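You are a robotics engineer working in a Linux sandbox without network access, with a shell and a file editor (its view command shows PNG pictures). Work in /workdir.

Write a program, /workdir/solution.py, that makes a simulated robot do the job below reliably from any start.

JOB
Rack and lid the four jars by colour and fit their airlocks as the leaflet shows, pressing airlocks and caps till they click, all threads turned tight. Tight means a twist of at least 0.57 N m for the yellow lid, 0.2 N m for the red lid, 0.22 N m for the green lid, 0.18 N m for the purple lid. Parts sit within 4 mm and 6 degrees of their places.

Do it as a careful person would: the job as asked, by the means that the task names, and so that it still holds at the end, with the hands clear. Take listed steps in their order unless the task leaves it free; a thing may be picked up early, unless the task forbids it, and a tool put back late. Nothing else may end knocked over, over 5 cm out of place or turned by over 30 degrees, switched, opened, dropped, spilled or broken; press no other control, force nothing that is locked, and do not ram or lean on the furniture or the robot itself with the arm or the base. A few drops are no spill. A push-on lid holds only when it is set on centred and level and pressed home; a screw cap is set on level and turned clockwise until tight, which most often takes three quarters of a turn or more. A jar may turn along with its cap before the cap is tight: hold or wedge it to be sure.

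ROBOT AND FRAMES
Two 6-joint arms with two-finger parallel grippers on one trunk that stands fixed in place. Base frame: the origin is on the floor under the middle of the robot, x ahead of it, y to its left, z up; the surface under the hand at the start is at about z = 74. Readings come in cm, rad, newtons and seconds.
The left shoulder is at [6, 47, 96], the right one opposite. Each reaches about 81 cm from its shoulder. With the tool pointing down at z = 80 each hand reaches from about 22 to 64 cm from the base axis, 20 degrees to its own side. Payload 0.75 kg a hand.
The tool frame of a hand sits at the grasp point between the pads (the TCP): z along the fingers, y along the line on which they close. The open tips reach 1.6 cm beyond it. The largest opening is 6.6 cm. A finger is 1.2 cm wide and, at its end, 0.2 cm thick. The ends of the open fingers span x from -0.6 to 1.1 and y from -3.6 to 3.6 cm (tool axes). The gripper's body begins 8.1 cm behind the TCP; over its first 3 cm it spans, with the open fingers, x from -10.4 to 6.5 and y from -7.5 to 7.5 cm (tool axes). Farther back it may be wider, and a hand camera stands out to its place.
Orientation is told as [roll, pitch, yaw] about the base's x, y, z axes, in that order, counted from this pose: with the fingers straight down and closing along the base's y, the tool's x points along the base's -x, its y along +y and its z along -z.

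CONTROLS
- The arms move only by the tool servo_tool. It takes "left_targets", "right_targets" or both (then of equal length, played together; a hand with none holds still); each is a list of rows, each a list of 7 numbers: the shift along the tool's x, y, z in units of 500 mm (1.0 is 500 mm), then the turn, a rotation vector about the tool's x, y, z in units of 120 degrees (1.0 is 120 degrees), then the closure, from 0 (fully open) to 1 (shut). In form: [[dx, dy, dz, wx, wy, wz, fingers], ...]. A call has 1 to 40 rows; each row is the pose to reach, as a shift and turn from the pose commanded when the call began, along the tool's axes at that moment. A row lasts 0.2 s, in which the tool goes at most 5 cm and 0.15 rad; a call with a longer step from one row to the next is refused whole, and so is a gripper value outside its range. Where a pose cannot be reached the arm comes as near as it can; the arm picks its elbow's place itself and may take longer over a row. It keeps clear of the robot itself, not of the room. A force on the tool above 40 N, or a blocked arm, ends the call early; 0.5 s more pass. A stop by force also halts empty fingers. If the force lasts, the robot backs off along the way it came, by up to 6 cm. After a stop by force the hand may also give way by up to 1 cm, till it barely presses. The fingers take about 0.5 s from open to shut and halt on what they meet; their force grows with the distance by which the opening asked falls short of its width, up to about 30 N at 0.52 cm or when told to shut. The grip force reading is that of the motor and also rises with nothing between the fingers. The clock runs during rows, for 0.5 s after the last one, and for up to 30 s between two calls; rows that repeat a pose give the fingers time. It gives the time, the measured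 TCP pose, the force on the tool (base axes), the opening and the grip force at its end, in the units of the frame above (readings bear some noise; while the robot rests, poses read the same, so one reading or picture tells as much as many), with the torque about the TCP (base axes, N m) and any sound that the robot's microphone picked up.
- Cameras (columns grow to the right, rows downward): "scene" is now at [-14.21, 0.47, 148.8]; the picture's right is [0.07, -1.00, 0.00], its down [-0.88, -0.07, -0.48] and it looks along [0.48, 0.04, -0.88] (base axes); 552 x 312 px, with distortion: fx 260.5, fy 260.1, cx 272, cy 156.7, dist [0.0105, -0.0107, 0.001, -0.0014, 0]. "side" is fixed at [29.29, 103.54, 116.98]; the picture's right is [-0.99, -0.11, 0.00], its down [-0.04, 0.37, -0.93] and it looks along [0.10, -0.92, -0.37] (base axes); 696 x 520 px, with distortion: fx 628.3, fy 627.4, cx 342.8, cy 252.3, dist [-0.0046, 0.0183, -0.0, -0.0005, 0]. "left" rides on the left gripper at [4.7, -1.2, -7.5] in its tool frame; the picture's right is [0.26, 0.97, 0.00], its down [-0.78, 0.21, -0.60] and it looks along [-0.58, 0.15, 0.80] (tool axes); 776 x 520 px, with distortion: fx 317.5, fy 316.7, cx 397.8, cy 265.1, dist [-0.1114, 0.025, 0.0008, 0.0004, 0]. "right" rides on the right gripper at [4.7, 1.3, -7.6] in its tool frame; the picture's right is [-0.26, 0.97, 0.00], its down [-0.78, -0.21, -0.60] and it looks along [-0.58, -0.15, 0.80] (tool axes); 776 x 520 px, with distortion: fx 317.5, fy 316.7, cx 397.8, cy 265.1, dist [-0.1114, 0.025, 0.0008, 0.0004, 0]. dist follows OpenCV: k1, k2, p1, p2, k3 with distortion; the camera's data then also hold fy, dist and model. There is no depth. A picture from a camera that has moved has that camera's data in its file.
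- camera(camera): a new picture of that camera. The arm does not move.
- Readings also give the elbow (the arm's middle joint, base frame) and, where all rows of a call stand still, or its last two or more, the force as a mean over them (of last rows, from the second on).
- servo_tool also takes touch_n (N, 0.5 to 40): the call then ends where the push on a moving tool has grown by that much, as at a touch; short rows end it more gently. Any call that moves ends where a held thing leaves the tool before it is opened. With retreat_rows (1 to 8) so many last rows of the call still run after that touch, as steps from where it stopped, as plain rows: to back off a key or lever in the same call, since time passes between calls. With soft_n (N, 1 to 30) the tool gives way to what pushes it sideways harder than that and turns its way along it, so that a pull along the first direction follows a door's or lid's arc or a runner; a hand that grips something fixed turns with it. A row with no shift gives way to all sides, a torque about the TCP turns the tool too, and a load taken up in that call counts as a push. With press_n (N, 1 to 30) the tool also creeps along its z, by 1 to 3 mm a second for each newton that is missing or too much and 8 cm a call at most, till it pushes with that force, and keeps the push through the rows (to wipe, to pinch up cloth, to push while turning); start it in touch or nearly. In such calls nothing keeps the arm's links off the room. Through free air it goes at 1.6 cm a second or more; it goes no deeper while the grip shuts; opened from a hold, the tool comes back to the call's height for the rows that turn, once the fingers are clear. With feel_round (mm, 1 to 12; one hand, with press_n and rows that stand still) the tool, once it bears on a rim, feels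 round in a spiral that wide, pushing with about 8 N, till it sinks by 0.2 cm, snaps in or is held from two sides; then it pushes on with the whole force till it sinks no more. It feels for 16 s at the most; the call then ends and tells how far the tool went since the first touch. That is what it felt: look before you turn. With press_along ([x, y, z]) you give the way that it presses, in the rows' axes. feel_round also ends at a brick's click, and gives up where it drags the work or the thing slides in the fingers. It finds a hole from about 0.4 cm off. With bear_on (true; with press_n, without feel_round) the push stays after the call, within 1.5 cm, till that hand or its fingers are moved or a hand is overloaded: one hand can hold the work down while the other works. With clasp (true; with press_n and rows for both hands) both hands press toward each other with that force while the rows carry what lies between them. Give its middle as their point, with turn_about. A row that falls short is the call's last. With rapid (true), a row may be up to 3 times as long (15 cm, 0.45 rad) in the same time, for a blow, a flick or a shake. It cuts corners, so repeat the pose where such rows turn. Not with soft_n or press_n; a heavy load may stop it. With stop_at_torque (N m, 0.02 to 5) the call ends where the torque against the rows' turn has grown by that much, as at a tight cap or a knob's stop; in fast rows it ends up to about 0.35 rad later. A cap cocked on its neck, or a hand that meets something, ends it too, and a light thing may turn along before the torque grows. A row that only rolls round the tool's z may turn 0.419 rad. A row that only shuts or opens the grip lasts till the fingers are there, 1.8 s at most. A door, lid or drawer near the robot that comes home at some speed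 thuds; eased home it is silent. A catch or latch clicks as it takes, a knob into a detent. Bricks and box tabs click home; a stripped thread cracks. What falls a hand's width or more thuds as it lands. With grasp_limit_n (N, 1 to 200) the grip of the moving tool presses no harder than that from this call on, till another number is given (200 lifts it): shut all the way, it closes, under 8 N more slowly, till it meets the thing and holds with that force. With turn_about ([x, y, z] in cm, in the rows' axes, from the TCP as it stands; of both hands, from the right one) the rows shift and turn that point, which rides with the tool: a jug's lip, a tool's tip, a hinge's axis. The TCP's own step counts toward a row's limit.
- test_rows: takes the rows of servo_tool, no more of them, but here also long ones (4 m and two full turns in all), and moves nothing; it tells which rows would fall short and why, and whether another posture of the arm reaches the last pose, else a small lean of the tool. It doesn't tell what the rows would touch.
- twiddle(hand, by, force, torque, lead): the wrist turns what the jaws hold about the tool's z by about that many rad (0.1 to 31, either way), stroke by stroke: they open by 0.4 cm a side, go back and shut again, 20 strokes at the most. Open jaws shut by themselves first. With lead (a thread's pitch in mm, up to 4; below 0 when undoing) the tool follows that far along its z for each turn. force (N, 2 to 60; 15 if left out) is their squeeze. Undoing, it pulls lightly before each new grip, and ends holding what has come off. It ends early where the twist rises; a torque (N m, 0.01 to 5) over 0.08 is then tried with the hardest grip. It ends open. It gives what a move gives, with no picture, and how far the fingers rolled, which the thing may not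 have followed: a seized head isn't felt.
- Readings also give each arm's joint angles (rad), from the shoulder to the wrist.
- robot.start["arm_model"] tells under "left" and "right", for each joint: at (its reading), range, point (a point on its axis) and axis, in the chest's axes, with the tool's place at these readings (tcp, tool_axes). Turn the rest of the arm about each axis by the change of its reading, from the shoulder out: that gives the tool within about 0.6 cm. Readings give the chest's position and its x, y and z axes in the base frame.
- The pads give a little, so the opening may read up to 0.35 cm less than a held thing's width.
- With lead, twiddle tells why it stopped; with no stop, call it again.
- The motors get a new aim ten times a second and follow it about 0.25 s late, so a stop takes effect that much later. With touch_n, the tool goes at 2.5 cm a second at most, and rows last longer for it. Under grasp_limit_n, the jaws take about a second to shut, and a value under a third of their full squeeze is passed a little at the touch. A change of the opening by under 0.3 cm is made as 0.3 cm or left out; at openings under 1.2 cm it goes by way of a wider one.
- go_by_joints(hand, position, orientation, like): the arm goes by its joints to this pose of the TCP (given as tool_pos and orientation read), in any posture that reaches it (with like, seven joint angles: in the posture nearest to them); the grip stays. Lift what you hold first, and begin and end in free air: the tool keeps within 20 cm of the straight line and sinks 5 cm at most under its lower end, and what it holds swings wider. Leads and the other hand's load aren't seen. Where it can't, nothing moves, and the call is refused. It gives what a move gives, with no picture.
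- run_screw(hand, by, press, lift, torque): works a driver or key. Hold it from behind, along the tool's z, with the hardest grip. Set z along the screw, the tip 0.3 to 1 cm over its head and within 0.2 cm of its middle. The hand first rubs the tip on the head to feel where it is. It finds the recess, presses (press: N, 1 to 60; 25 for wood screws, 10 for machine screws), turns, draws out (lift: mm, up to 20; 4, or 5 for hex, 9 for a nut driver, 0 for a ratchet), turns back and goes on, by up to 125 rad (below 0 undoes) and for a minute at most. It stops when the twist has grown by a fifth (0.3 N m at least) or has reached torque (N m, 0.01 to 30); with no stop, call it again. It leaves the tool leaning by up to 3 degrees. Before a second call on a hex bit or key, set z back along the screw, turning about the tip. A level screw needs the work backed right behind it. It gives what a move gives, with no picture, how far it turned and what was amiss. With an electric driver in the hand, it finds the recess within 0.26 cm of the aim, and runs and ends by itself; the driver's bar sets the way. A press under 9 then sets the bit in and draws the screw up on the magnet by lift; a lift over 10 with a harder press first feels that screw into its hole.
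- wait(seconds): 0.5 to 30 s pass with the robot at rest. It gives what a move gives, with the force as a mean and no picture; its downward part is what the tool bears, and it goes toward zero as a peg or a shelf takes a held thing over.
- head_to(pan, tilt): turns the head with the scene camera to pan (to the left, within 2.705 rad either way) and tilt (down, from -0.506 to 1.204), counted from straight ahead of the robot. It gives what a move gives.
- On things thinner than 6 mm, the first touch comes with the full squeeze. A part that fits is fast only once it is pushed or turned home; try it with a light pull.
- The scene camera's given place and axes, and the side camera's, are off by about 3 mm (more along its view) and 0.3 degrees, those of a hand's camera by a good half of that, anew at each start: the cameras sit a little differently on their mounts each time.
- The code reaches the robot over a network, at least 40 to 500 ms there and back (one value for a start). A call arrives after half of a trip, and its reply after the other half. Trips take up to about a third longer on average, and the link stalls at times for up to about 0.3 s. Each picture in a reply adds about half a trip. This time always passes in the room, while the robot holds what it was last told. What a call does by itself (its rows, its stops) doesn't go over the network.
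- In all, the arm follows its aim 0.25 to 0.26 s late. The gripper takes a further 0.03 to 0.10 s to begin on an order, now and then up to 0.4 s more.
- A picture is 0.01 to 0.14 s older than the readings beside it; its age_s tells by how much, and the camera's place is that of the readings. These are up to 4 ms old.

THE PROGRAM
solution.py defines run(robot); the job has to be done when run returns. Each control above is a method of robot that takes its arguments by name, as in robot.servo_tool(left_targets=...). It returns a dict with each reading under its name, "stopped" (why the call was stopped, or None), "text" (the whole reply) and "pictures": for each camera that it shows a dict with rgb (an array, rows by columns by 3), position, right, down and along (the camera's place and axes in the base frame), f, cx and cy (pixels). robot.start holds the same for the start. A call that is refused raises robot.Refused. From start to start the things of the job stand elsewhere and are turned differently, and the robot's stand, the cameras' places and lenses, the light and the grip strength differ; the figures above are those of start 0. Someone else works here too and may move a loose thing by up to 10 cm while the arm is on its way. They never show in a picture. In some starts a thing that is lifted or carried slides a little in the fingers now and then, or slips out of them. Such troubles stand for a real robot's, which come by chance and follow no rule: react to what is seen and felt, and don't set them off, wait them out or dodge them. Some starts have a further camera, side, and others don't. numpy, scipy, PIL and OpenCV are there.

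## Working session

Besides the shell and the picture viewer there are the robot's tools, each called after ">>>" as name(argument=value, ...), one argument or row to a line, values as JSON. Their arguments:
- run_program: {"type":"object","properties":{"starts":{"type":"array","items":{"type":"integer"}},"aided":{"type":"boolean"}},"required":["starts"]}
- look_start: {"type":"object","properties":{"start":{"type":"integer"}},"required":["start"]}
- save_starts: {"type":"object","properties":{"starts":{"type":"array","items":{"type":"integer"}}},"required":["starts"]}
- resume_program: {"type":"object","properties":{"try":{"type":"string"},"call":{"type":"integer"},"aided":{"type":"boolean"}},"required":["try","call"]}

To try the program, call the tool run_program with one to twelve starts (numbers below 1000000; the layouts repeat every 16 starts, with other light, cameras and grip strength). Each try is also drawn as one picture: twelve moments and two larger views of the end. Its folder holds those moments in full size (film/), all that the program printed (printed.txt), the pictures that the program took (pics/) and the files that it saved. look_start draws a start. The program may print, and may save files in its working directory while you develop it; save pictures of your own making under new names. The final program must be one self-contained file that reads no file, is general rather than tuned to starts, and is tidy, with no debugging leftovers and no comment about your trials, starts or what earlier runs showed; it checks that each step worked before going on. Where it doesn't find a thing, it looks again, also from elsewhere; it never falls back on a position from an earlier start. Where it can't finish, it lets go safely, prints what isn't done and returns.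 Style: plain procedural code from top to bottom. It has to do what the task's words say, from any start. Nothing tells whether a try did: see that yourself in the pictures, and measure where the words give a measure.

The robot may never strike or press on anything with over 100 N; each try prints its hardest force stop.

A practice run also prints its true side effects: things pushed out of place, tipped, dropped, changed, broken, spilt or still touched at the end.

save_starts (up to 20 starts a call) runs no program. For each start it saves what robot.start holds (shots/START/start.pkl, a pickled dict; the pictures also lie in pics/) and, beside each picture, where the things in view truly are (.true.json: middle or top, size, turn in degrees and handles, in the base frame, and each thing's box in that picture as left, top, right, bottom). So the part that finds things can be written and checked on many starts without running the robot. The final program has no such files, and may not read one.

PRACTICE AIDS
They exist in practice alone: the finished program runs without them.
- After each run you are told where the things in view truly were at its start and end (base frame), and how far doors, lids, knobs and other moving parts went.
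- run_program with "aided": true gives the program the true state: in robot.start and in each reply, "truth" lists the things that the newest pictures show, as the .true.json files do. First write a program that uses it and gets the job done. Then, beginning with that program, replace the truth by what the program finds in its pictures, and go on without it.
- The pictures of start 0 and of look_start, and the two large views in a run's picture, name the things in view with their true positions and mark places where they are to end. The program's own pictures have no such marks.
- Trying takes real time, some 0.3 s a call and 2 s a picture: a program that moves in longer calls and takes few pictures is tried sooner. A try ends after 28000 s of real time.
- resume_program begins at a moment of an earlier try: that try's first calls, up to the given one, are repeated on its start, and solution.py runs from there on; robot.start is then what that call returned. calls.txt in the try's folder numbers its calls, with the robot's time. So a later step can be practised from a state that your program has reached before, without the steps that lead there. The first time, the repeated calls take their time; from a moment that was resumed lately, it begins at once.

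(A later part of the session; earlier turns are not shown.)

View /workdir/v/a.png

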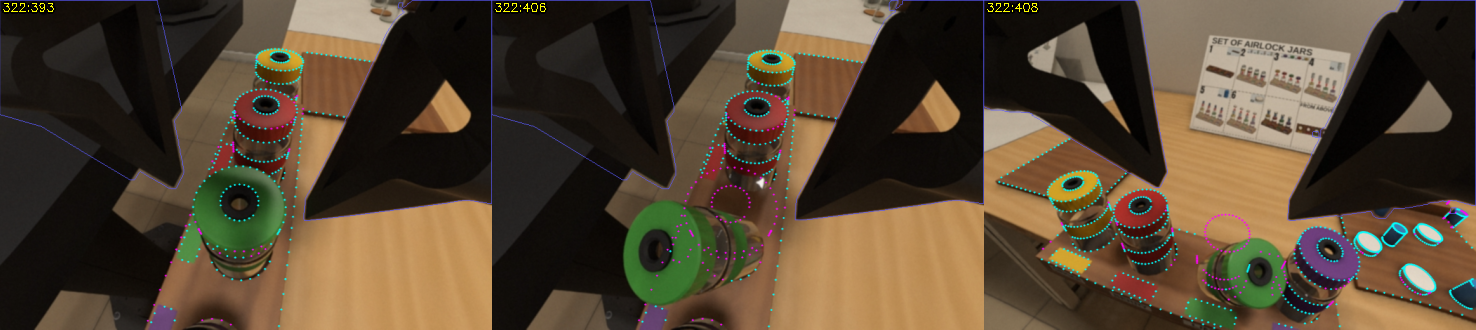

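```bash
cd /workdir && cat src/e_find.py
```

```text
# ---------------------------------------------------------------- finding things

TABLE = {"outline": np.array([[19, -75], [95, -75], [95, 90], [19, 90]], np.float32), "leaflet": None}
FURNITURE = []
CARRIERS = ("rack", "board", "holder")
PARTS = ("jar", "lid", "airlock", "float", "cap")
ON_THE_TABLE = spread(0.8, 0.02, 0.001, 0.045)


def ground_grid(xs, ys, z):
    x, y = np.meshgrid(xs, ys, indexing="ij")
    return np.stack([x, y, np.full(x.shape, z)], -1)


def table_margin(points):
    """How far points lie inside the table's outline."""
    corners = TABLE["outline"]
    inward = unit(np.roll(corners, -1, 0) - corners)[:, ::-1] * [-1, 1]
    return ((points[..., None, :2] - corners) * inward).sum(-1).min(-1)


def wood_colour(view):
    """How warm wood looks in this picture, and the tint and the brightness of the pale table top."""
    points = ground_grid(np.arange(20, 90), np.arange(-70, 90), TABLE_Z)
    pixels = project(view, points)
    rgb = sample(view["rgb"], pixels)[in_sight(view, pixels) & (table_margin(points) > 2)]
    rgb = np.vstack([rgb[warmth_of(rgb) > 0.4], [215, 170, 110]])
    red, blue = chroma(rgb)
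    return np.median(red - blue), np.percentile(red + blue, 25), np.percentile(rgb[:, 1], 70)


def colour_map(view, colour):
    if colour not in view:
        if colour in ("wood", "pale wood", "clear"):
            (red, blue), (warmth, tint, pale) = chroma(view["rgb"]), wood_colour(view)
            view["wood"] = ramp(red - blue - warmth, -0.24, -0.12)
            view["pale wood"] = ramp(view["rgb"][..., 1] / pale, 0.68, 0.85) * view["wood"]
            view["clear"] = ((1 - view["wood"]) * ramp(view["rgb"][..., 1], 55, 75)
                             * ramp(-abs(red + blue - tint - 0.15), -0.4, -0.3) * ramp(red - blue, -0.4, -0.25))
        else:
            view[colour] = likeness(view["rgb"], colour)
    return view[colour].astype(np.float32)


def without_specks(mask, height, width):
    return cv2.morphologyEx(np.uint8(mask), cv2.MORPH_OPEN, np.ones((height, width)))


def without_gaps(mask, size):
    return cv2.morphologyEx(np.uint8(mask), cv2.MORPH_CLOSE, np.ones((size, size)))


def largest_patch(mask):
    _, labels, stats, _ = cv2.connectedComponentsWithStats(without_specks(mask, 3, 3))
    return labels == 1 + np.argmax(np.r_[stats[1:, 4], 0])


def find_table(view):
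    """Notes the table's outline and the leaflet that leans on it."""
    points = ground_grid(np.arange(19, 100, 0.5), np.arange(-80, 100, 0.5), TABLE_Z)
    pixels = project(view, points)
    wood = largest_patch((sample(colour_map(view, "wood"), pixels) > 0.6) & in_sight(view, pixels))
    if wood.sum() > 5000:
        TABLE["outline"] = cv2.convexHull(cv2.boxPoints(cv2.minAreaRect(np.float32(points[wood][:, :2]))))[:, 0]
    paper = without_gaps(sample(colour_map(view, "clear"), pixels) > 0.6, 3)
    paper = points[largest_patch(without_specks(paper, 1, 25) * (table_margin(points) > 3))]
    if len(paper) > 300:
        foot = paper[paper[:, 0] < paper[:, 0].min() + 5]
        low, high = foot.min(0), foot.max(0)
        FURNITURE.append(({"drums": [], "boxes": [([7, 0, 12], [7, (high[1] - low[1]) / 2 + 2, 16])]},
                          pose([low[0] - 0.7, (low[1] + high[1]) / 2, TABLE_Z], turn([0, 33 * DEG, 0]))))


def carrier_marks(kind):
    """Points on a rack or board with the colour that is there (weight 1) or is not (weight -1)."""
    if kind == "rack":
        return [([[x + side, -3.8, 1.8] for side in (-2, 0, 2)], colour, 1) for colour, x in SOCKET_X.items()]
    half_x, half_y, top = SHAPES[kind]["boxes"][0][1]
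    return [(np.vstack([np.linspace(a, b, 12)[1:-1] + 1.3 * weight * out
                        for a, b, out in rectangle_sides(-top * UP, half_x, half_y)]), "pale wood", weight)
            for weight in (1, -1)]


def carrier_guesses(view, thing, ys):
    """Poses of the rack or a board, with its middle in this range of y, that suit the colours; the likeliest first."""
    middles = ground_grid(np.arange(26, 64, 0.8), ys, TABLE_Z + SHAPES[thing["kind"]]["half"]).reshape(-1, 1, 3)
    marks, tries = carrier_marks(thing["kind"]), []
    maps = {colour: cv2.GaussianBlur(colour_map(view, colour), (0, 0), 1.5) for _, colour, _ in marks}
    for yaw in np.arange(-126, -53, 3) * DEG:
        worth = sum(weight * sample(maps[colour], project(view, middles + points @ turn([0, 0, yaw]).T)).mean(1)
                    for points, colour, weight in marks) / sum(weight > 0 for _, _, weight in marks)
        tries.append((worth.max(), pose(middles[np.argmax(worth), 0], turn([0, 0, yaw]))))
    return [frame for worth, frame in sorted(tries, key=lambda found: -found[0]) if worth > 0.25]


def find_carrier(view, thing, ys):
    for frame in carrier_guesses(view, thing, ys)[:1]:
        set_thing(thing, frame, ON_THE_TABLE)
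        if thing["kind"] == "rack":
            correct_belief(view, [thing])


def find_rack_again(view):
    """Believes the rack to have moved only if its edges match clearly better somewhere else."""
    rack = rate(view, THINGS["rack"])
    guesses = carrier_guesses(view, rack, rack["pose"][1, 3] + np.arange(-12, 12, 0.8))
    best = max([rack] + [fit_alone(view, rack, frame, ON_THE_TABLE, (12, 6, 3)) for frame in guesses], key=merit)
    if best["share"] > 0.25 and best["match"] > max(SURE_MATCH["rack"], rack["match"]) + 0.15:
        set_thing(rack, best["pose"], ON_THE_TABLE)
        correct_belief(view, [rack])
        rate(view, rack)


def support_heights(point, radius):
    """The heights of what lies under a disc about the point."""
    spots = point + radius * np.array([[0, 0, 0], [1, 0, 0], [-1, 0, 0], [0, 1, 0], [0, -1, 0]])
    heights = np.full(len(spots), TABLE_Z)
    for thing in known_things():
        for middle, half in SHAPES[thing["kind"]]["boxes"]:
            over = (abs(to_inner(thing["pose"], spots) - middle) < half)[:, :2].all(1)
            heights[over] = np.maximum(heights[over], TABLE_Z + SHAPES[thing["kind"]]["half"] + middle[2] + half[2])
    return heights


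def leaning_axes(tilt, count):
    angle = np.linspace(0, 2 * np.pi, count, endpoint=False)
    return list(np.c_[np.sin(tilt) * np.cos(angle), np.sin(tilt) * np.sin(angle), np.full(count, np.cos(tilt))])


def resting_height(kind, axis):
    """How high a part's middle is over a flat support."""
    return max(radius * norm(axis[:2]) - min(low * axis[2], high * axis[2])
               for radius, low, high in SHAPES[kind]["drums"])


def resting_poses(view, kind, pixel):
    """Ways in which a part could rest so that the middle of its colour shows at this pixel."""
    axes = [UP] + leaning_axes(90 * DEG, 24 if SHAPES[kind]["half"] > 4 else 16)
    axes += (leaning_axes(25 * DEG, 6) + [-UP]) * (kind in ("lid", "cap"))
    poses = []
    for x in SOCKET_X.values() if "jar" in kind else ():
        for axis, lift in [(UP, 0), (UP, 2.2)] + [(axis, 1) for axis in leaning_axes(22 * DEG, 8)]:
            middle = to_outer(THINGS["rack"]["pose"], [x, SOCKET_Y, lift - 0.8]) + 5.5 * axis
            colour = middle + COLOUR_MIDDLE[kind] * axis
            if norm(point_at_height(view, pixel, colour[2]) - colour) < 3:
                poses.append(pose(middle, turn_onto(UP, axis)))
    for axis in axes:
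        lift = 1.8 if kind == "airlock" and axis[2] == 1 else resting_height(kind, axis)
        to_colour = COLOUR_MIDDLE[kind] * axis
        for level in TABLE_Z + np.array([0, 1, 3.6, 4]):
            middle = point_at_height(view, pixel, level + lift + to_colour[2]) - to_colour
            if abs(support_heights(middle, 0.8) - level).min() < 0.1 and (lift != 1.8 or level > 77):
                poses.append(pose(middle, turn_onto(UP, axis)))
    return poses


def coloured_outlines(view, kind, frame):
    """Convex outlines, in pixels, that together cover the part's colour."""
    circle = np.array(leaning_axes(90 * DEG, 16))
    if kind == "lidded jar":
        return coloured_outlines(view, "jar", frame) + coloured_outlines(view, "lid", frame @ pose(LID_HEIGHT * UP))
    if kind == "jar":
        low, high = (project(view, to_outer(frame, 2.81 * circle + z * UP)) for z in (-0.3, 1.88))
        facing = (circle + np.roll(circle, 1, 0)) @ to_inner(frame, view["frame"][:3, 3]) / 2
        groups = [np.array([low[i - 1], low[i], high[i], high[i - 1]]) for i in range(16)
                  if facing[i] >= min(2.8, facing.max())]
    elif kind == "rack":
        groups = [project(view, to_outer(frame, [a for a, _, _ in rectangle_sides(np.array([x, -3.8, 1.8]), 2.9, 1.1)]))
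                  for x in SOCKET_X.values()]
    else:
        groups = [project(view, to_outer(frame, np.vstack([radius * circle + z * UP for z in (low, high)])))
                  for radius, low, high in SHAPES[kind]["drums"]]
    return [cv2.convexHull(np.float32(np.clip(group, -3000, 3000)))[:, 0] for group in groups]


def painted(size, outlines):
    canvas = np.zeros(size, np.uint8)
    for outline in outlines:
        cv2.fillConvexPoly(canvas, np.int32(outline * 16), 1, shift=4)
    return canvas


def unexplained(view, thing):
    """From -1 to 1: where the picture has this part's colour, leaving out what is hidden or taken by others."""
    outlines = [outline for other in known_things() if other is not thing
                for outline in coloured_outlines(view, other["kind"], other["pose"])]
    free = (view["hidden"] | cv2.dilate(painted(view["hidden"].shape, outlines), np.ones((3, 3)))) == 0
    if "on table" not in view:
        height, width = free.shape
        points = point_at_height(view, np.mgrid[1:height:4, 1:width:4][::-1].transpose(1, 2, 0), TABLE_Z)
        fine = (table_margin(points) > 1).ravel()
        for solid, frame in FURNITURE:
            fine &= ~blocks_sight(solid, frame, points.reshape(-1, 3), view["frame"][:3, 3], 0.3)
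        view["on table"] = cv2.resize(np.uint8(fine.reshape(points.shape[:2])), (width, height))
    return (2 * colour_map(view, thing["colour"]) * view["on table"] - 1) * free


def slide_onto(view, signs, kind, frame, reach):
    """Slides a resting pose to where its colour best covers the signs. Returns the worth and that pose."""
    outlines = coloured_outlines(view, kind, frame)
    low, high = np.vstack(outlines).min(0), np.vstack(outlines).max(0)
    scale = min(1.0, 36 / (high - low).max())
    size, border = np.int32((high - low) * scale) + 9, int(reach * scale) + 2
    inside = painted(size[::-1], [(outline - low) * scale + 4 for outline in outlines])
    rim = cv2.dilate(inside, np.ones((7, 7))) - cv2.dilate(inside, np.ones((3, 3)))
    window = cv2.warpAffine(signs, np.c_[np.eye(2) * scale, 4 + border - low * scale],
                            tuple(map(int, size + 2 * border)))
    worth = cv2.matchTemplate(window, np.float32(0.65 * inside / inside.sum() - 0.35 * rim / rim.sum()), cv2.TM_CCORR)
    _, best, _, spot = cv2.minMaxLoc(worth)
    pixel = project(view, frame[:3, 3]) + (np.array(spot) - border) / scale
    return best, pose(point_at_height(view, pixel, frame[2, 3]), frame[:3, :3])


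def colour_patches(view, signs, kind):
    """Middle and extent, in pixels, of each patch of colour that is large enough to be this part."""
    speck = 2 if view["camera"] == "scene" else 4
    _, _, stats, middles = cv2.connectedComponentsWithStats(without_gaps(without_specks(signs > 0, speck, speck), 5))
    patches = []
    for (_, _, width, height, area), middle in sorted(zip(stats[1:], middles[1:]), key=lambda patch: -patch[0][4]):
        distance = norm(point_at_height(view, middle, TABLE_Z + 3) - view["frame"][:3, 3])
        if area * (distance / view["lens"][0]) ** 2 > (1.2 if kind == "float" or view["camera"] == "scene" else 3):
            patches.append((middle, max(width, height), distance))
    return patches[:8]


def fit_alone(view, thing, frame, deviations, reaches=(7, 4, 3)):
    """A copy of the thing, moved from this pose onto the picture's edges, and rated."""
    trial, total = dict(thing, pose=frame), np.zeros(6)
    axes = np.kron(np.eye(2), carrier_pose(thing["on"])[:3, :3])
    for reach in reaches:
        edges = matched_edges(view, trial, reach)
        if edges:
            step = solve_edges(pose_slopes(edges, trial["pose"][:3, 3]), edges["offset"], edges["score"],
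                               axes / deviations ** 2 @ axes.T, -total, reach / 2, 1.2)[0]
            total += step
            trial["pose"] = nudged(trial["pose"], step)
    return rate(view, trial)


def merit(fit):
    return fit["match"] * fit["share"] ** 0.3


def best_sighting(view, thing, signs, middle, extent):
    """The likeliest resting pose of the part at one patch of its colour, if any is convincing."""
    kind = thing["kind"]
    tries = sorted((slide_onto(view, signs, kind, frame, extent / 3) for frame in resting_poses(view, kind, middle)),
                   key=lambda found: -found[0] - 0.08 * (found[1][2, 2] > 0.99))
    fits = [dict(fit_alone(view, thing, frame, spread(0.4, 0.2, 0.12, 0.12)), cover=worth)
            for worth, frame in tries[:8] if worth > 0.3]
    best = max(fits, default=None, key=lambda fit: merit(fit) + 0.5 * fit["cover"] + 0.06 * (fit["pose"][2, 2] > 0.99))
    return best if best and best["share"] > 0.5 and best["match"] > FIRST_MATCH[kind] else None


def missing_parts(kinds):
    return [thing for thing in THINGS.values() if thing["kind"] in kinds and not (thing["known"] or thing["on"])]


def is_lidded(thing):
    return any(other["on"] == thing["name"] and other["kind"] == "lid" for other in THINGS.values())


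def as_a_whole(thing):
    """A copy of the thing whose shape takes in the lid that is screwed on it."""
    return dict(thing, kind="lidded jar" if is_lidded(thing) else thing["kind"])


def find_parts(view):
    """Looks in a hand's picture for all the parts that are missing."""
    for kind, colour in dict.fromkeys((thing["kind"], thing["colour"]) for thing in missing_parts(PARTS)):
        barren = [np.full(2, -99)]
        for thing in [thing for thing in missing_parts([kind]) if thing["colour"] == colour]:
            signs = unexplained(view, thing)
            for middle, extent, distance in colour_patches(view, signs, kind):
                if distance < 48 and norm(np.array(barren) - middle).min() > 3:
                    found = best_sighting(view, as_a_whole(thing), signs, middle, extent)
                    if found:
                        accept_sighting(view, thing, found)
                        break
                    barren.append(middle)
            else:
                break


def accept_sighting(view, thing, found):
    for other in known_things():
        alike = other["kind"] == thing["kind"] and other["colour"] == thing["colour"] and other["on"] is None
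        if alike and norm(other["pose"][:3, 3] - found["pose"][:3, 3]) < 1.3 * SHAPES[thing["kind"]]["radius"]:
            other["known"] = False
    frame, tilt = found["pose"], 0.15
    if thing["kind"] == "float" and frame[2, 2] > 0.9:
        frame, tilt = pose(frame[:3, 3]), 0.01
    set_thing(thing, frame, spread(0.6, 0.45, tilt, tilt))
    riders = [other for other in THINGS.values() if other["on"] == thing["name"]]
    for rider in riders:
        rider["known"] = True
    correct_belief(view, [thing] + riders)
    thing.update(way_up=float(frame[2, 2] > 0.9), fitted=False)
    check_way_up(view, rate(view, thing))


def flipped(thing):
    """The thing's pose end for end, about the middle of what shows best."""
    middle = {"jar": 0.79, "airlock": 1.7, "lid": -0.15}.get(thing["kind"], 0.0)
    return thing["pose"] @ pose([0, 0, 2 * middle], np.diag([1.0, -1.0, -1.0]))


def fits_both_ways(view, thing):
    return [fit_alone(view, thing, frame, spread(0.2, 0.2, 0.05, 0.05), (4, 3))
            for frame in (thing["pose"], flipped(thing))]


def arc_pixels(view, frame, points):
    """Pixels of points, given in a part's frame, as they sweep a way round its axis."""
    return project(view, to_outer(frame, [points @ turn(angle * UP) for angle in np.linspace(-0.7, 0.7, 11)]))


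def float_evidence(view, thing, eye):
    """A float has a seam round its top, and its open end looks darker than its closed one."""
    near, end, upright = unit(eye * [1, 1, 0]) * 1.06, np.sign(eye[2]) * UP, abs(thing["pose"][2, 2])
    heights = np.outer(np.linspace(1.1, 1.65, 12), UP)
    pixels = np.array([arc_pixels(view, thing["pose"], near + sign * heights) for sign in (1, -1)])
    light = sample(view["rgb"], pixels)[..., 1:].mean((1, 3)) + 8
    banks = np.minimum(np.maximum.accumulate(light, 1), np.maximum.accumulate(light[:, ::-1], 1)[:, ::-1])
    seam = np.clip(25 * np.subtract(*(banks / light).max(1)), -1, 1) * (upright < 0.6)
    at_end, at_side = sample(view["rgb"], project(view, to_outer(thing["pose"], [1.7 * end, near])))[:, 2] + 8
    closed = np.clip(1.5 * np.log(at_end / at_side / (0.3 + 0.7 * upright)), -0.6, 0.6) * (0.5 + 0.5 * upright)
    return in_sight(view, pixels).all() * (seam + end[2] * closed * ramp(unit(eye - 1.7 * end) @ end, 0.35, 0.55))


def jar_evidence(view, thing, eye):
    """A jar's foot looks dark, and its rim shows at the other end; both tell most from the side."""
    upper, heights = unit((unit(eye) + thing["pose"][2, :3]) * [1, 1, 0]) * 2.7, np.linspace(5.6, 6.5, 10)
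    pixels = np.array([arc_pixels(view, thing["pose"], upper + np.outer(0.79 + sign * heights, UP))
                       for sign in (-1, 1)])
    foot, beyond_mouth = np.median(sample(view["rgb"], pixels).mean(-1).min(-1), 1) + 8
    dark_foot = in_sight(view, pixels).all() * np.clip(1.5 * np.log(beyond_mouth / foot), -1, 1)
    rim = np.clip(3 * np.subtract(*(fit["match"] for fit in fits_both_ways(view, thing))), -0.6, 0.6)
    return (dark_foot + rim) * (1 - 0.7 * ramp(abs(unit(eye)[2]), 0.5, 0.75))


def airlock_evidence(view, thing):
    """An airlock's stem shows at its foot."""
    stems = []
    for fit in fits_both_ways(view, thing):
        edges = matched_edges(view, fit, 4)
        scores = edges["score"][edges["number"] == STEM_EDGE].max(1) if edges else []
        stems.append((np.sum(scores) + 0.8) / (len(scores) + 2))
    return np.clip(2.2 * (stems[0] - stems[1]), -1, 1)


def skirt_evidence(view, thing, eye):
    """The inside of a lid's or cap's skirt is darker than its rim."""
    radius, low, high = SHAPES[thing["kind"]]["drums"][0]
    far, level = -unit(eye * [1, 1, 0]), (high if eye[2] > 0 else low) * UP
    pixels = arc_pixels(view, thing["pose"], np.outer(radius - np.linspace(0.75, 0.08, 12), far) + level)
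    light = np.log(sample(view["rgb"], pixels).mean(-1) + 8)
    rim_step = np.median((light[:, 4:] - light[:, :-4]).max(1))
    closed = np.clip(2 - rim_step / (0.14 if thing["kind"] == "lid" else 0.085), -2, 2)
    return in_sight(view, pixels).all() * np.sign(eye[2]) * closed * ramp(abs(unit(eye)[2]), 0.3, 0.55)


def way_up_evidence(view, thing):
    """Above 0 if the part's top is at the end believed."""
    if thing["kind"] == "airlock":
        return airlock_evidence(view, thing)
    judge = {"float": float_evidence, "jar": jar_evidence}.get(thing["kind"], skirt_evidence)
    return judge(view, thing, to_inner(thing["pose"], view["frame"][:3, 3]))


def check_way_up(view, thing):
    doubtful = thing["kind"] in ("lid", "float", "cap") or (thing["pose"][2, 2] < 0.6 and not is_lidded(thing))
    if doubtful and thing["share"] > 0.5 and thing["match"] > 0.55 * SURE_MATCH[thing["kind"]]:
        thing["way_up"] = min(thing["way_up"] + way_up_evidence(view, thing), 3.0)
        if thing["way_up"] < 0:
            thing.update(local=flipped(thing), way_up=-thing["way_up"])
            loosen(thing, spread(0.2, 0.1, 0.05, 0.05))
            refresh()


def rate(view, thing):
    """Notes which share of the thing's edges the picture can show, and how well those match."""
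    edges = matched_edges(view, thing, 4)
    thing.update(share=edges["share"] if edges else 0.0, match=match_of(edges) if edges else 0.0)
    return thing
```

```bash
cd /workdir && cat src/h_look.py; cat src/d_world.py
```

```text
# ---------------------------------------------------------------- looking and searching

VIEW_ANGLES = ((28, 0), (35, 55), (35, -55), (8, 0))
IN_THE_FINGERS = np.array([0.25, 0.1, 0.25, 0.04, 0.1, 0.04])


def centred(hand, frame):
    """A round part in shut fingers lies midway between them and square to them."""
    local = inverse(ARM[hand]["tool"]) @ frame
    square = [0, 1, 0] if abs(local[1, 2]) > 0.7 else [1, 0, 1]
    axes = turn_onto(local[:3, 2], local[:3, 2] * square) @ local[:3, :3]
    return ARM[hand]["tool"] @ pose(local[:3, 3] * [1, 0, 1], axes)


def slid_poses(hand, frame):
    """Where a held part may be after it has slid or swung in the fingers."""
    tool, frame = ARM[hand]["tool"], centred(hand, frame)
    across, closing, along = tool[:3, :3].T
    swung = [turned_about(frame, to_outer(tool, [0.3, 0, 1]), angle * closing) for angle in np.linspace(-1, 1, 9)]
    shifts = [x * across + z * along for x in (-0.6, 0, 0.6) for z in (-0.7, -0.35, 0, 0.35, 0.7, 1.05)]
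    return swung + [shifted(start, shift) for start in swung[3:6] for shift in shifts]


def has_sunk(thing):
    """Whether a part in this pose would reach into what it rests on."""
    points = to_outer(thing["pose"], surface_points(thing["kind"]))
    parts = [other["name"] for other in known_things() if other["kind"] in PARTS]
    return thing["kind"] not in CARRIERS and min(room_around(points, 0, parts), points[:, 2].min() - TABLE_Z) < -0.45


def refit(view, thing):
    """Tries to find a thing that matches badly close by, as after a nudge or a slide in the fingers."""
    whole = rate(view, as_a_whole(thing))
    if whole["share"] < 0.25 or whole["match"] > SURE_MATCH[whole["kind"]] + 0.15 * (thing["on"] in HANDS):
        return
    starts, doubt, reaches = [thing["pose"]], spread(0.6, 0.5, 0.15, 0.15), (22, 12, 6, 3)
    if thing["on"] in HANDS:
        starts, reaches = slid_poses(thing["on"], thing["pose"]), (14, 7, 3)
        doubt = IN_THE_FINGERS * [1, 0.5, 1, 1, 1, 1]
    elif thing["kind"] in CARRIERS:
        doubt = 1.25 * ON_THE_TABLE
    fits = sorted((fit_alone(view, whole, start, doubt, reaches) for start in starts), key=merit)
    best = max((fit_alone(view, whole, fit["pose"], doubt) for fit in fits[-4:]), key=merit)
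    better = best["match"] > max(SURE_MATCH[whole["kind"]], whole["match"] + 0.07)
    if better and best["share"] > 0.6 * whole["share"] and (thing["on"] or not has_sunk(best)):
        set_thing(thing, best["pose"], doubt / 2, thing["on"])
        correct_belief(view, [THINGS[name] for name in with_riders(thing)])
        rate(view, thing)


def lose(thing):
    """Gives up the belief about a thing and about all that it carries; only a screwed-on lid stays with its jar."""
    for other in known_things():
        if other["on"] == thing["name"] and other["kind"] == "lid" and other["fitted"]:
            other["known"] = False
        elif other["on"] == thing["name"]:
            lose(other)
    thing.update(known=False, fitted=False, tight=False, missed=0, on=None, local=thing["pose"])


def vouched_for(thing, things):
    """Whether something that is fitted on this thing is seen in its place."""
    return any(other["on"] == thing["name"] and other["fitted"]
               and ((other["share"] > 0.3 and other["match"] > 0.6) or vouched_for(other, things)) for other in things)


def jar_under(name):
    """The racked jar that is, or carries, the thing of this name."""
    thing = THINGS.get(name)
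    return thing and (thing if thing["on"] == "rack" else jar_under(thing["on"]))


def check_racked_jars(things):
    """Gives up a racked jar if neither it nor what it carries shows in several good pictures running."""
    if any(thing["share"] > 0.3 and thing["match"] > 0.7 and not hand_holding(thing) for thing in things):
        for jar in [thing for thing in known_things() if thing["on"] == "rack"]:
            matches = [thing["match"] for thing in things if thing["share"] > 0.5 and jar_under(thing["name"]) is jar]
            jar["missed"] = (jar["missed"] + bool(matches)) * (max(matches, default=0) < 0.2)
            if jar["missed"] >= 4:
                lose(jar)


def look(hand, roughly=False):
    """Takes a picture with the hand's camera and brings the belief up to date with it."""
    view = take_view(hand)
    if roughly:
        align_roughly(view)
    BELIEF["cov"][SLOTS[hand], SLOTS[hand]] += np.diag((0.01 * ARM_SPREAD) ** 2)
    things = [thing for thing in known_things()
              if norm(thing["pose"][:3, 3] - view["frame"][:3, 3]) < 36 + SHAPES[thing["kind"]]["radius"]]
    for thing in things:
        if thing["kind"] in CARRIERS:
            loosen(thing, spread(0.02, 0, 0, 0.001))
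        elif not thing["fitted"] or thing["on"] in HANDS:
            loosen(thing, spread(0.02, 0.02, 0.003, 0.003) * (2.5 if thing["on"] in HANDS else 1))
    correct_belief(view, things)
    for thing in things:
        rate(view, thing)
    for thing in things:
        sure = SURE_MATCH[thing["kind"]]
        if (thing["fitted"] and thing["on"] not in HANDS) or vouched_for(thing, things):
            continue
        refit(view, thing)
        if thing["kind"] == "rack" and thing["share"] > 0.3 and thing["match"] < 0.5 * sure:
            find_rack_again(view)
        elif thing["kind"] not in CARRIERS and thing["on"] is None:
            check_way_up(view, thing)
            if thing["share"] > 0.55 and thing["match"] < 0.55 * sure:
                lose(thing)
    check_racked_jars(things)
    find_parts(view)
    return view


def nearer_hand(point):
    return min(HANDS, key=lambda hand: norm(point - SHOULDER[hand]))


def look_at(point, turn_of_view=0, distance=26):
    hand = nearer_hand(point)
    return go_to_see(hand, point, distance, *VIEW_ANGLES[turn_of_view % len(VIEW_ANGLES)]) and look(hand)


def overview(pan=0.1, tilt=1.0):
    for hand in HANDS:
        park(hand)
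        ARM[hand]["closure"] = 0.0
    take_reading(ROBOT["robot"].head_to(pan=pan, tilt=tilt))
    return take_view("scene")


def search(kinds):
    """Looks closely wherever the head's picture shows a missing part's colour, then all over the table."""
    scene = overview()
    holder, rack = THINGS["holder"]["pose"], THINGS["rack"]["pose"]
    sweep = [to_outer(holder, [x, 12, 1]) for x in (-5, 6)] + [to_outer(rack, [x, 3, 2]) for x in (-10, 10)]
    grid = ground_grid(np.arange(30, 75, 14), np.arange(-60, 80, 17), TABLE_Z + 2).reshape(-1, 3)
    visits = []
    while missing_parts(kinds) and len(visits) < 40:
        missing = missing_parts(kinds)
        hints = [point_at_height(scene, middle, TABLE_Z + (6 if thing["kind"] == "jar" else 2)) for thing in missing
                 for middle, _, _ in colour_patches(scene, unexplained(scene, thing), thing["kind"])[:3]]
        board = THINGS["board" if missing[0]["colour"] in COLOURS else "holder"]
        home = (missing[0] if missing[0]["pose"][2, 3] else board)["pose"]
        spots = [(point, 0) for point in hints] + [(home[:3, 3], 0.9)]
        spots += [(point, 1 + norm(point - home[:3, 3]) / 60) for point in sweep]
        spots += [(point, 1.3 + norm(point - home[:3, 3]) / 60) for point in grid[table_margin(grid) > 3]]
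        counts = [sum(norm(point - visit) < 5 for visit in visits) for point, _ in spots]
        choice = int(np.argmin([0.7 * count + delay for count, (_, delay) in zip(counts, spots)]))
        visits.append(spots[choice][0])
        look_at(visits[-1], counts[choice] + 3 * (choice > len(hints)))
    return not missing_parts(kinds)


def survey():
    """Finds the table and the rack, learns both arms' errors from views of the rack, and finds all parts."""
    for kind in CARRIERS:
        add_thing(kind, kind, "wood")
    for kind, colour in (("lid", None), ("jar", None), ("float", "blue"), ("airlock", "clear"), ("cap", "white")):
        for number, own in enumerate(COLOURS):
            add_thing(f"{kind} {number + 1}" if colour else f"{own} {kind}", kind, colour or own)
    rack = THINGS["rack"]
    for pan, tilt in ((0.1, 1.0), (0.4, 0.9), (-0.3, 0.9)):
        scene = overview(pan, tilt)
        find_carrier(scene, rack, np.arange(-30, 40, 0.8))
        if rack["known"]:
            break
    else:
        return False
    find_table(scene)
    for name, side in (("board", 1), ("holder", -1)):
        find_carrier(scene, THINGS[name], rack["pose"][1, 3] + side * np.arange(20, 50, 0.8))
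    for hand, side, board in (("right", 1, THINGS["holder"]), ("left", -1, THINGS["board"])):
        for slant, swing in ((25, 0), (35, 55), (15, -55)):
            go_to_see(hand, to_outer(rack["pose"], [6 * side, 0, 2]), 28, slant, swing)
            look(hand, roughly=True)
        for depth, slant, swing in ((-5, 20, 0), (11, 20, 25 * side)) if board["known"] else ():
            go_to_see(hand, to_outer(board["pose"], [3 * side, depth, 2]), 29, slant, swing)
            look(hand)
    if missing_parts(PARTS):
        search(PARTS)
    return True


def make_sure_of(thing):
    """Looks at a lying part from other sides till it is clear which end is its top."""
    for turn_of_view in (1, 2, 0, 3):
        if thing["known"] and thing["pose"][2, 2] < 0.6 and thing["way_up"] < 0.9:
            look_at(thing["pose"][:3, 3], turn_of_view, 23)


# ---------------------------------------------------------------- the belief about arms and things
# One Kalman filter holds the errors of both arms, those of the cameras, and each thing's pose
# relative to what carries it. A twist is a small motion: velocity at the origin, then turn.

OFFSETS, BASE, FLEX, PLAY, MOUNT = slice(0, 6), slice(6, 12), slice(12, 18), slice(18, 24), slice(24, 30)
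ARM_SPREAD = np.r_[0.02, 0.015, 0.015, 0.06, 0.045, 0.05, [0.6] * 3, [0.004] * 3,
                   1e-5, 0.002, 0.004, 0.006, 0.015, 1e-5, [0.03] * 3, [0.002] * 3, [0.2, 0.2, 0.3], [0.004] * 3]
HEAD_SPREAD = np.r_[[0.4] * 3, [0.006] * 3]
SLOTS = {"left": slice(0, 30), "right": slice(30, 60), "scene": slice(60, 66)}
STATE_SIZE = 66 + 6 * 23
LINK_WEIGHTS = np.array([0.0, 9.0, 6.0, 4.0, 0.0, 9.0])

ROBOT = {}
ARM = {}
THINGS = {}
BELIEF = {}


def spread(sideways, vertical, tilt, spin=1e-3):
    return np.array([sideways, sideways, vertical, tilt, tilt, spin])


def begin(robot):
    start = robot.start
    ROBOT.update(robot=robot, reading=start, heard="")
    THINGS.clear()
    BELIEF.update(errors=np.zeros(66), cov=np.diag(np.r_[ARM_SPREAD, ARM_SPREAD, HEAD_SPREAD,
                                                         np.ones(STATE_SIZE - 66)] ** 2))
    for hand in HANDS:
        ARM[hand] = {"mount": inverse(read_pose(start, hand)) @ make_view(start["pictures"][hand])["frame"],
                     "command": read_pose(start, hand), "doubt": 10.0, "closure": 0.0, "push": 0.0, "bound": False}
    take_reading(start)


def take_reading(reading):
    ROBOT["reading"] = reading
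    for hand in HANDS:
        ARM[hand].update(angles=read_angles(reading, hand), opening=reading[hand + "_grip_width"])
        match_angles(hand, read_pose(reading, hand))
    refresh()


def match_angles(hand, told):
    """Trims the joint angles, which are read coarsely, to the tool pose, which is read finely."""
    slopes = jacobian(hand, ARM[hand]["angles"]) * np.c_[[1, 1, 1, 20, 20, 20]]
    miss = step_between(tool_at(hand, ARM[hand]["angles"]), told) * [1, 1, 1, 20, 20, 20]
    ARM[hand]["angles"] = ARM[hand]["angles"] + np.linalg.solve(slopes.T @ slopes + np.eye(6), slopes.T @ miss)


def gravity_load(hand, angles):
    tool, points, axes = arm_chain(hand, angles)
    middles = (points + np.vstack([points[1:], points[5]])) / 2
    return np.array([axes[j] @ np.cross(UP, LINK_WEIGHTS[j:] @ (middles[j:] - points[j])) for j in range(6)]) / 100


def base_error(hand):
    error = BELIEF["errors"][SLOTS[hand]][BASE]
    return shifted(turned_about(np.eye(4), SHOULDER[hand], error[3:]), error[:3])


def joint_error(hand, angles):
    errors = BELIEF["errors"][SLOTS[hand]]
    return errors[OFFSETS] + errors[FLEX] * gravity_load(hand, angles)


def true_angles(hand):
    return ARM[hand]["angles"] + joint_error(hand, ARM[hand]["angles"])


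def carrier_pose(name):
    if name is None:
        return np.eye(4)
    return ARM[name]["tool"] if name in HANDS else carrier_pose(THINGS[name]["on"]) @ THINGS[name]["local"]


def refresh():
    for hand in HANDS:
        ARM[hand]["tool"] = nudged(base_error(hand) @ tool_at(hand, true_angles(hand)),
                                   BELIEF["errors"][SLOTS[hand]][PLAY])
    for thing in THINGS.values():
        thing["pose"] = carrier_pose(thing["name"])


def forget(slots, deviations):
    cov = BELIEF["cov"]
    cov[slots, :] = 0
    cov[:, slots] = 0
    cov[slots, slots] = np.diag(np.square(deviations))


def loosen(thing, deviations):
    BELIEF["cov"][thing["slots"], thing["slots"]] += np.diag(np.square(deviations))


def set_thing(thing, frame, deviations, on=None):
    """Believes anew where a thing is, and what carries it."""
    thing.update(on=on, local=inverse(carrier_pose(on)) @ frame, known=True)
    forget(thing["slots"], deviations)
    refresh()


def add_thing(name, kind, colour):
    first = 66 + 6 * len(THINGS)
    THINGS[name] = {"name": name, "kind": kind, "colour": colour, "slots": slice(first, first + 6), "on": None,
                    "local": np.eye(4), "pose": np.eye(4), "known": False, "match": 0.0, "share": 0.0,
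                    "way_up": 0.0, "missed": 0, "fitted": False, "tight": False}
    return THINGS[name]


def known_things():
    return [thing for thing in THINGS.values() if thing["known"]]


def hand_holding(thing):
    return thing["on"] if thing["on"] in HANDS + (None,) else hand_holding(THINGS[thing["on"]])


def step_twists(axes, pivot):
    return np.block([[axes, np.cross(pivot, axes.T).T], [np.zeros((3, 3)), axes]])


def carrier_twists(name):
    """How a hand or thing moves for a change of each number in the state."""
    if name is None:
        return np.zeros((6, STATE_SIZE))
    if name not in HANDS:
        thing = THINGS[name]
        twists = carrier_twists(thing["on"])
        twists[:, thing["slots"]] = step_twists(carrier_pose(thing["on"])[:3, :3], thing["pose"][:3, 3])
        return twists
    twists = np.zeros((6, STATE_SIZE))
    _, points, axes = arm_chain(name, true_angles(name))
    own = twists[:, SLOTS[name]]
    own[:, OFFSETS] = np.r_[np.cross(points, axes).T, axes.T]
    own[:, FLEX] = own[:, OFFSETS] * gravity_load(name, ARM[name]["angles"])
    own[:, BASE] = step_twists(np.eye(3), SHOULDER[name])
    own[:, PLAY] = step_twists(np.eye(3), ARM[name]["tool"][:3, 3])
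    return twists


def place_camera(view):
    """Puts the view's camera where the belief has it, and returns its twists."""
    camera = view["camera"]
    errors = BELIEF["errors"][SLOTS[camera]]
    if camera == "scene":
        view["frame"] = nudged(view["told"], errors)
        twists = np.zeros((6, STATE_SIZE))
        twists[:, SLOTS[camera]] = step_twists(np.eye(3), view["frame"][:3, 3])
    else:
        view["frame"] = ARM[camera]["tool"] @ nudged(ARM[camera]["mount"], errors[MOUNT])
        twists = carrier_twists(camera)
        twists[:, SLOTS[camera]][:, MOUNT] = step_twists(ARM[camera]["tool"][:3, :3], view["frame"][:3, 3])
    return twists


def apply_step(step):
    BELIEF["errors"] += step[:66]
    for thing in known_things():
        thing["local"] = nudged(thing["local"], step[thing["slots"]])
    refresh()


def matched_edges(view, thing, reach):
    edges = visible_edges(view, thing, known_things())
    return search_edges(view, edges, thing["colour"], reach) if len(edges["pixels"]) >= 6 else None


def correct_belief(view, things):
    """Fits the whole belief to the edges of these things; in the end only those count that match."""
    root = np.linalg.cholesky(BELIEF["cov"] + 1e-12 * np.eye(STATE_SIZE))
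    total = np.zeros(STATE_SIZE)
    for share in (1, 0.5, 0.25, 0):
        own = place_camera(view)
        rows = [(np.zeros((1, STATE_SIZE)), np.zeros((1, 3)), np.zeros((1, 3)), np.ones(1), np.ones(1))]
        for thing in things:
            edges = visible_edges(view, thing, known_things())
            if len(edges["pixels"]) >= 6:
                slopes = pose_slopes(edges, 0) @ ((carrier_twists(thing["name"]) - own) @ root)
                reach = max(3, int(share * np.clip(2.5 * norm(slopes).mean(), 7, 26)))
                search_edges(view, edges, thing["colour"], reach)
                if share or match_of(edges) > 0.7 * SURE_MATCH[thing["kind"]]:
                    rows.append((slopes, edges["offset"], edges["score"], np.full(len(slopes), reach / 2),
                                 np.hypot(1.2, 0.06 * norm(edges["slope"]))))
        slopes, offset, score, width, noise = (np.concatenate(column) for column in zip(*rows))
        step, weight = solve_edges(slopes, offset, score, np.eye(STATE_SIZE), -total, width, noise)
        total += step
        apply_step(root @ step)
    cov = root @ np.linalg.solve(np.eye(STATE_SIZE) + slopes.T @ (slopes * weight[:, None]), root.T)
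    BELIEF["cov"] = (cov + cov.T) / 2
    place_camera(view)


def colour_marks():
    marks = [([x + side, -3.8, 1.8], colour) for colour, x in SOCKET_X.items() for side in (-1.6, 1.6)]
    return to_outer(THINGS["rack"]["pose"], [mark[0] for mark in marks]), np.array([mark[1] for mark in marks])


def align_roughly(view):
    """Finds a hand camera that may be many degrees off, by laying the known patches of colour on the picture."""
    twists = place_camera(view)
    points, colours = colour_marks()
    maps = {colour: (likeness(view["rgb"], colour) * (view["hidden"] == 0)).astype(np.float32)
            for colour in set(colours)}
    root = np.linalg.cholesky(twists @ BELIEF["cov"] @ twists.T)
    mean, cov, random = np.zeros(6), np.eye(6), np.random.default_rng(0)
    for blur in (9, 6, 4, 4):
        tries = random.multivariate_normal(mean, cov, 2500)
        moves = (tries @ root.T)[:, None]
        pixels = project(view, points - moves[..., :3] - np.cross(moves[..., 3:], points))
        seen = np.zeros(pixels.shape[:2])
        for colour, colour_map in maps.items():
            blurred = cv2.GaussianBlur(colour_map, (0, 0), blur)
            seen[:, colours == colour] = sample(blurred, pixels[:, colours == colour])
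        worth = np.where(in_sight(view, pixels), np.log(0.05 + seen), -1.0).sum(1) - 0.25 * (tries ** 2).sum(1)
        best = tries[np.argsort(-worth)[:50]]
        mean, cov = best.mean(0), 1.2 * np.cov(best.T)
    apply_step(BELIEF["cov"] @ twists.T @ np.linalg.solve(root.T, mean))
    place_camera(view)


def take_view(camera):
    view = make_view(ROBOT["robot"].camera(camera=camera)["pictures"][camera])
    view.update(camera=camera, told=view["frame"])
    if camera in HANDS:
        match_angles(camera, view["told"] @ inverse(ARM[camera]["mount"]))
        play = slice(SLOTS[camera].start + PLAY.start, SLOTS[camera].start + PLAY.stop)
        forget(play, ARM_SPREAD[PLAY])
        BELIEF["errors"][play] = 0
        refresh()
    place_camera(view)
    if camera in HANDS:
        hide_fingers(view, ARM[camera]["tool"], ARM[camera]["opening"])
    return view
```

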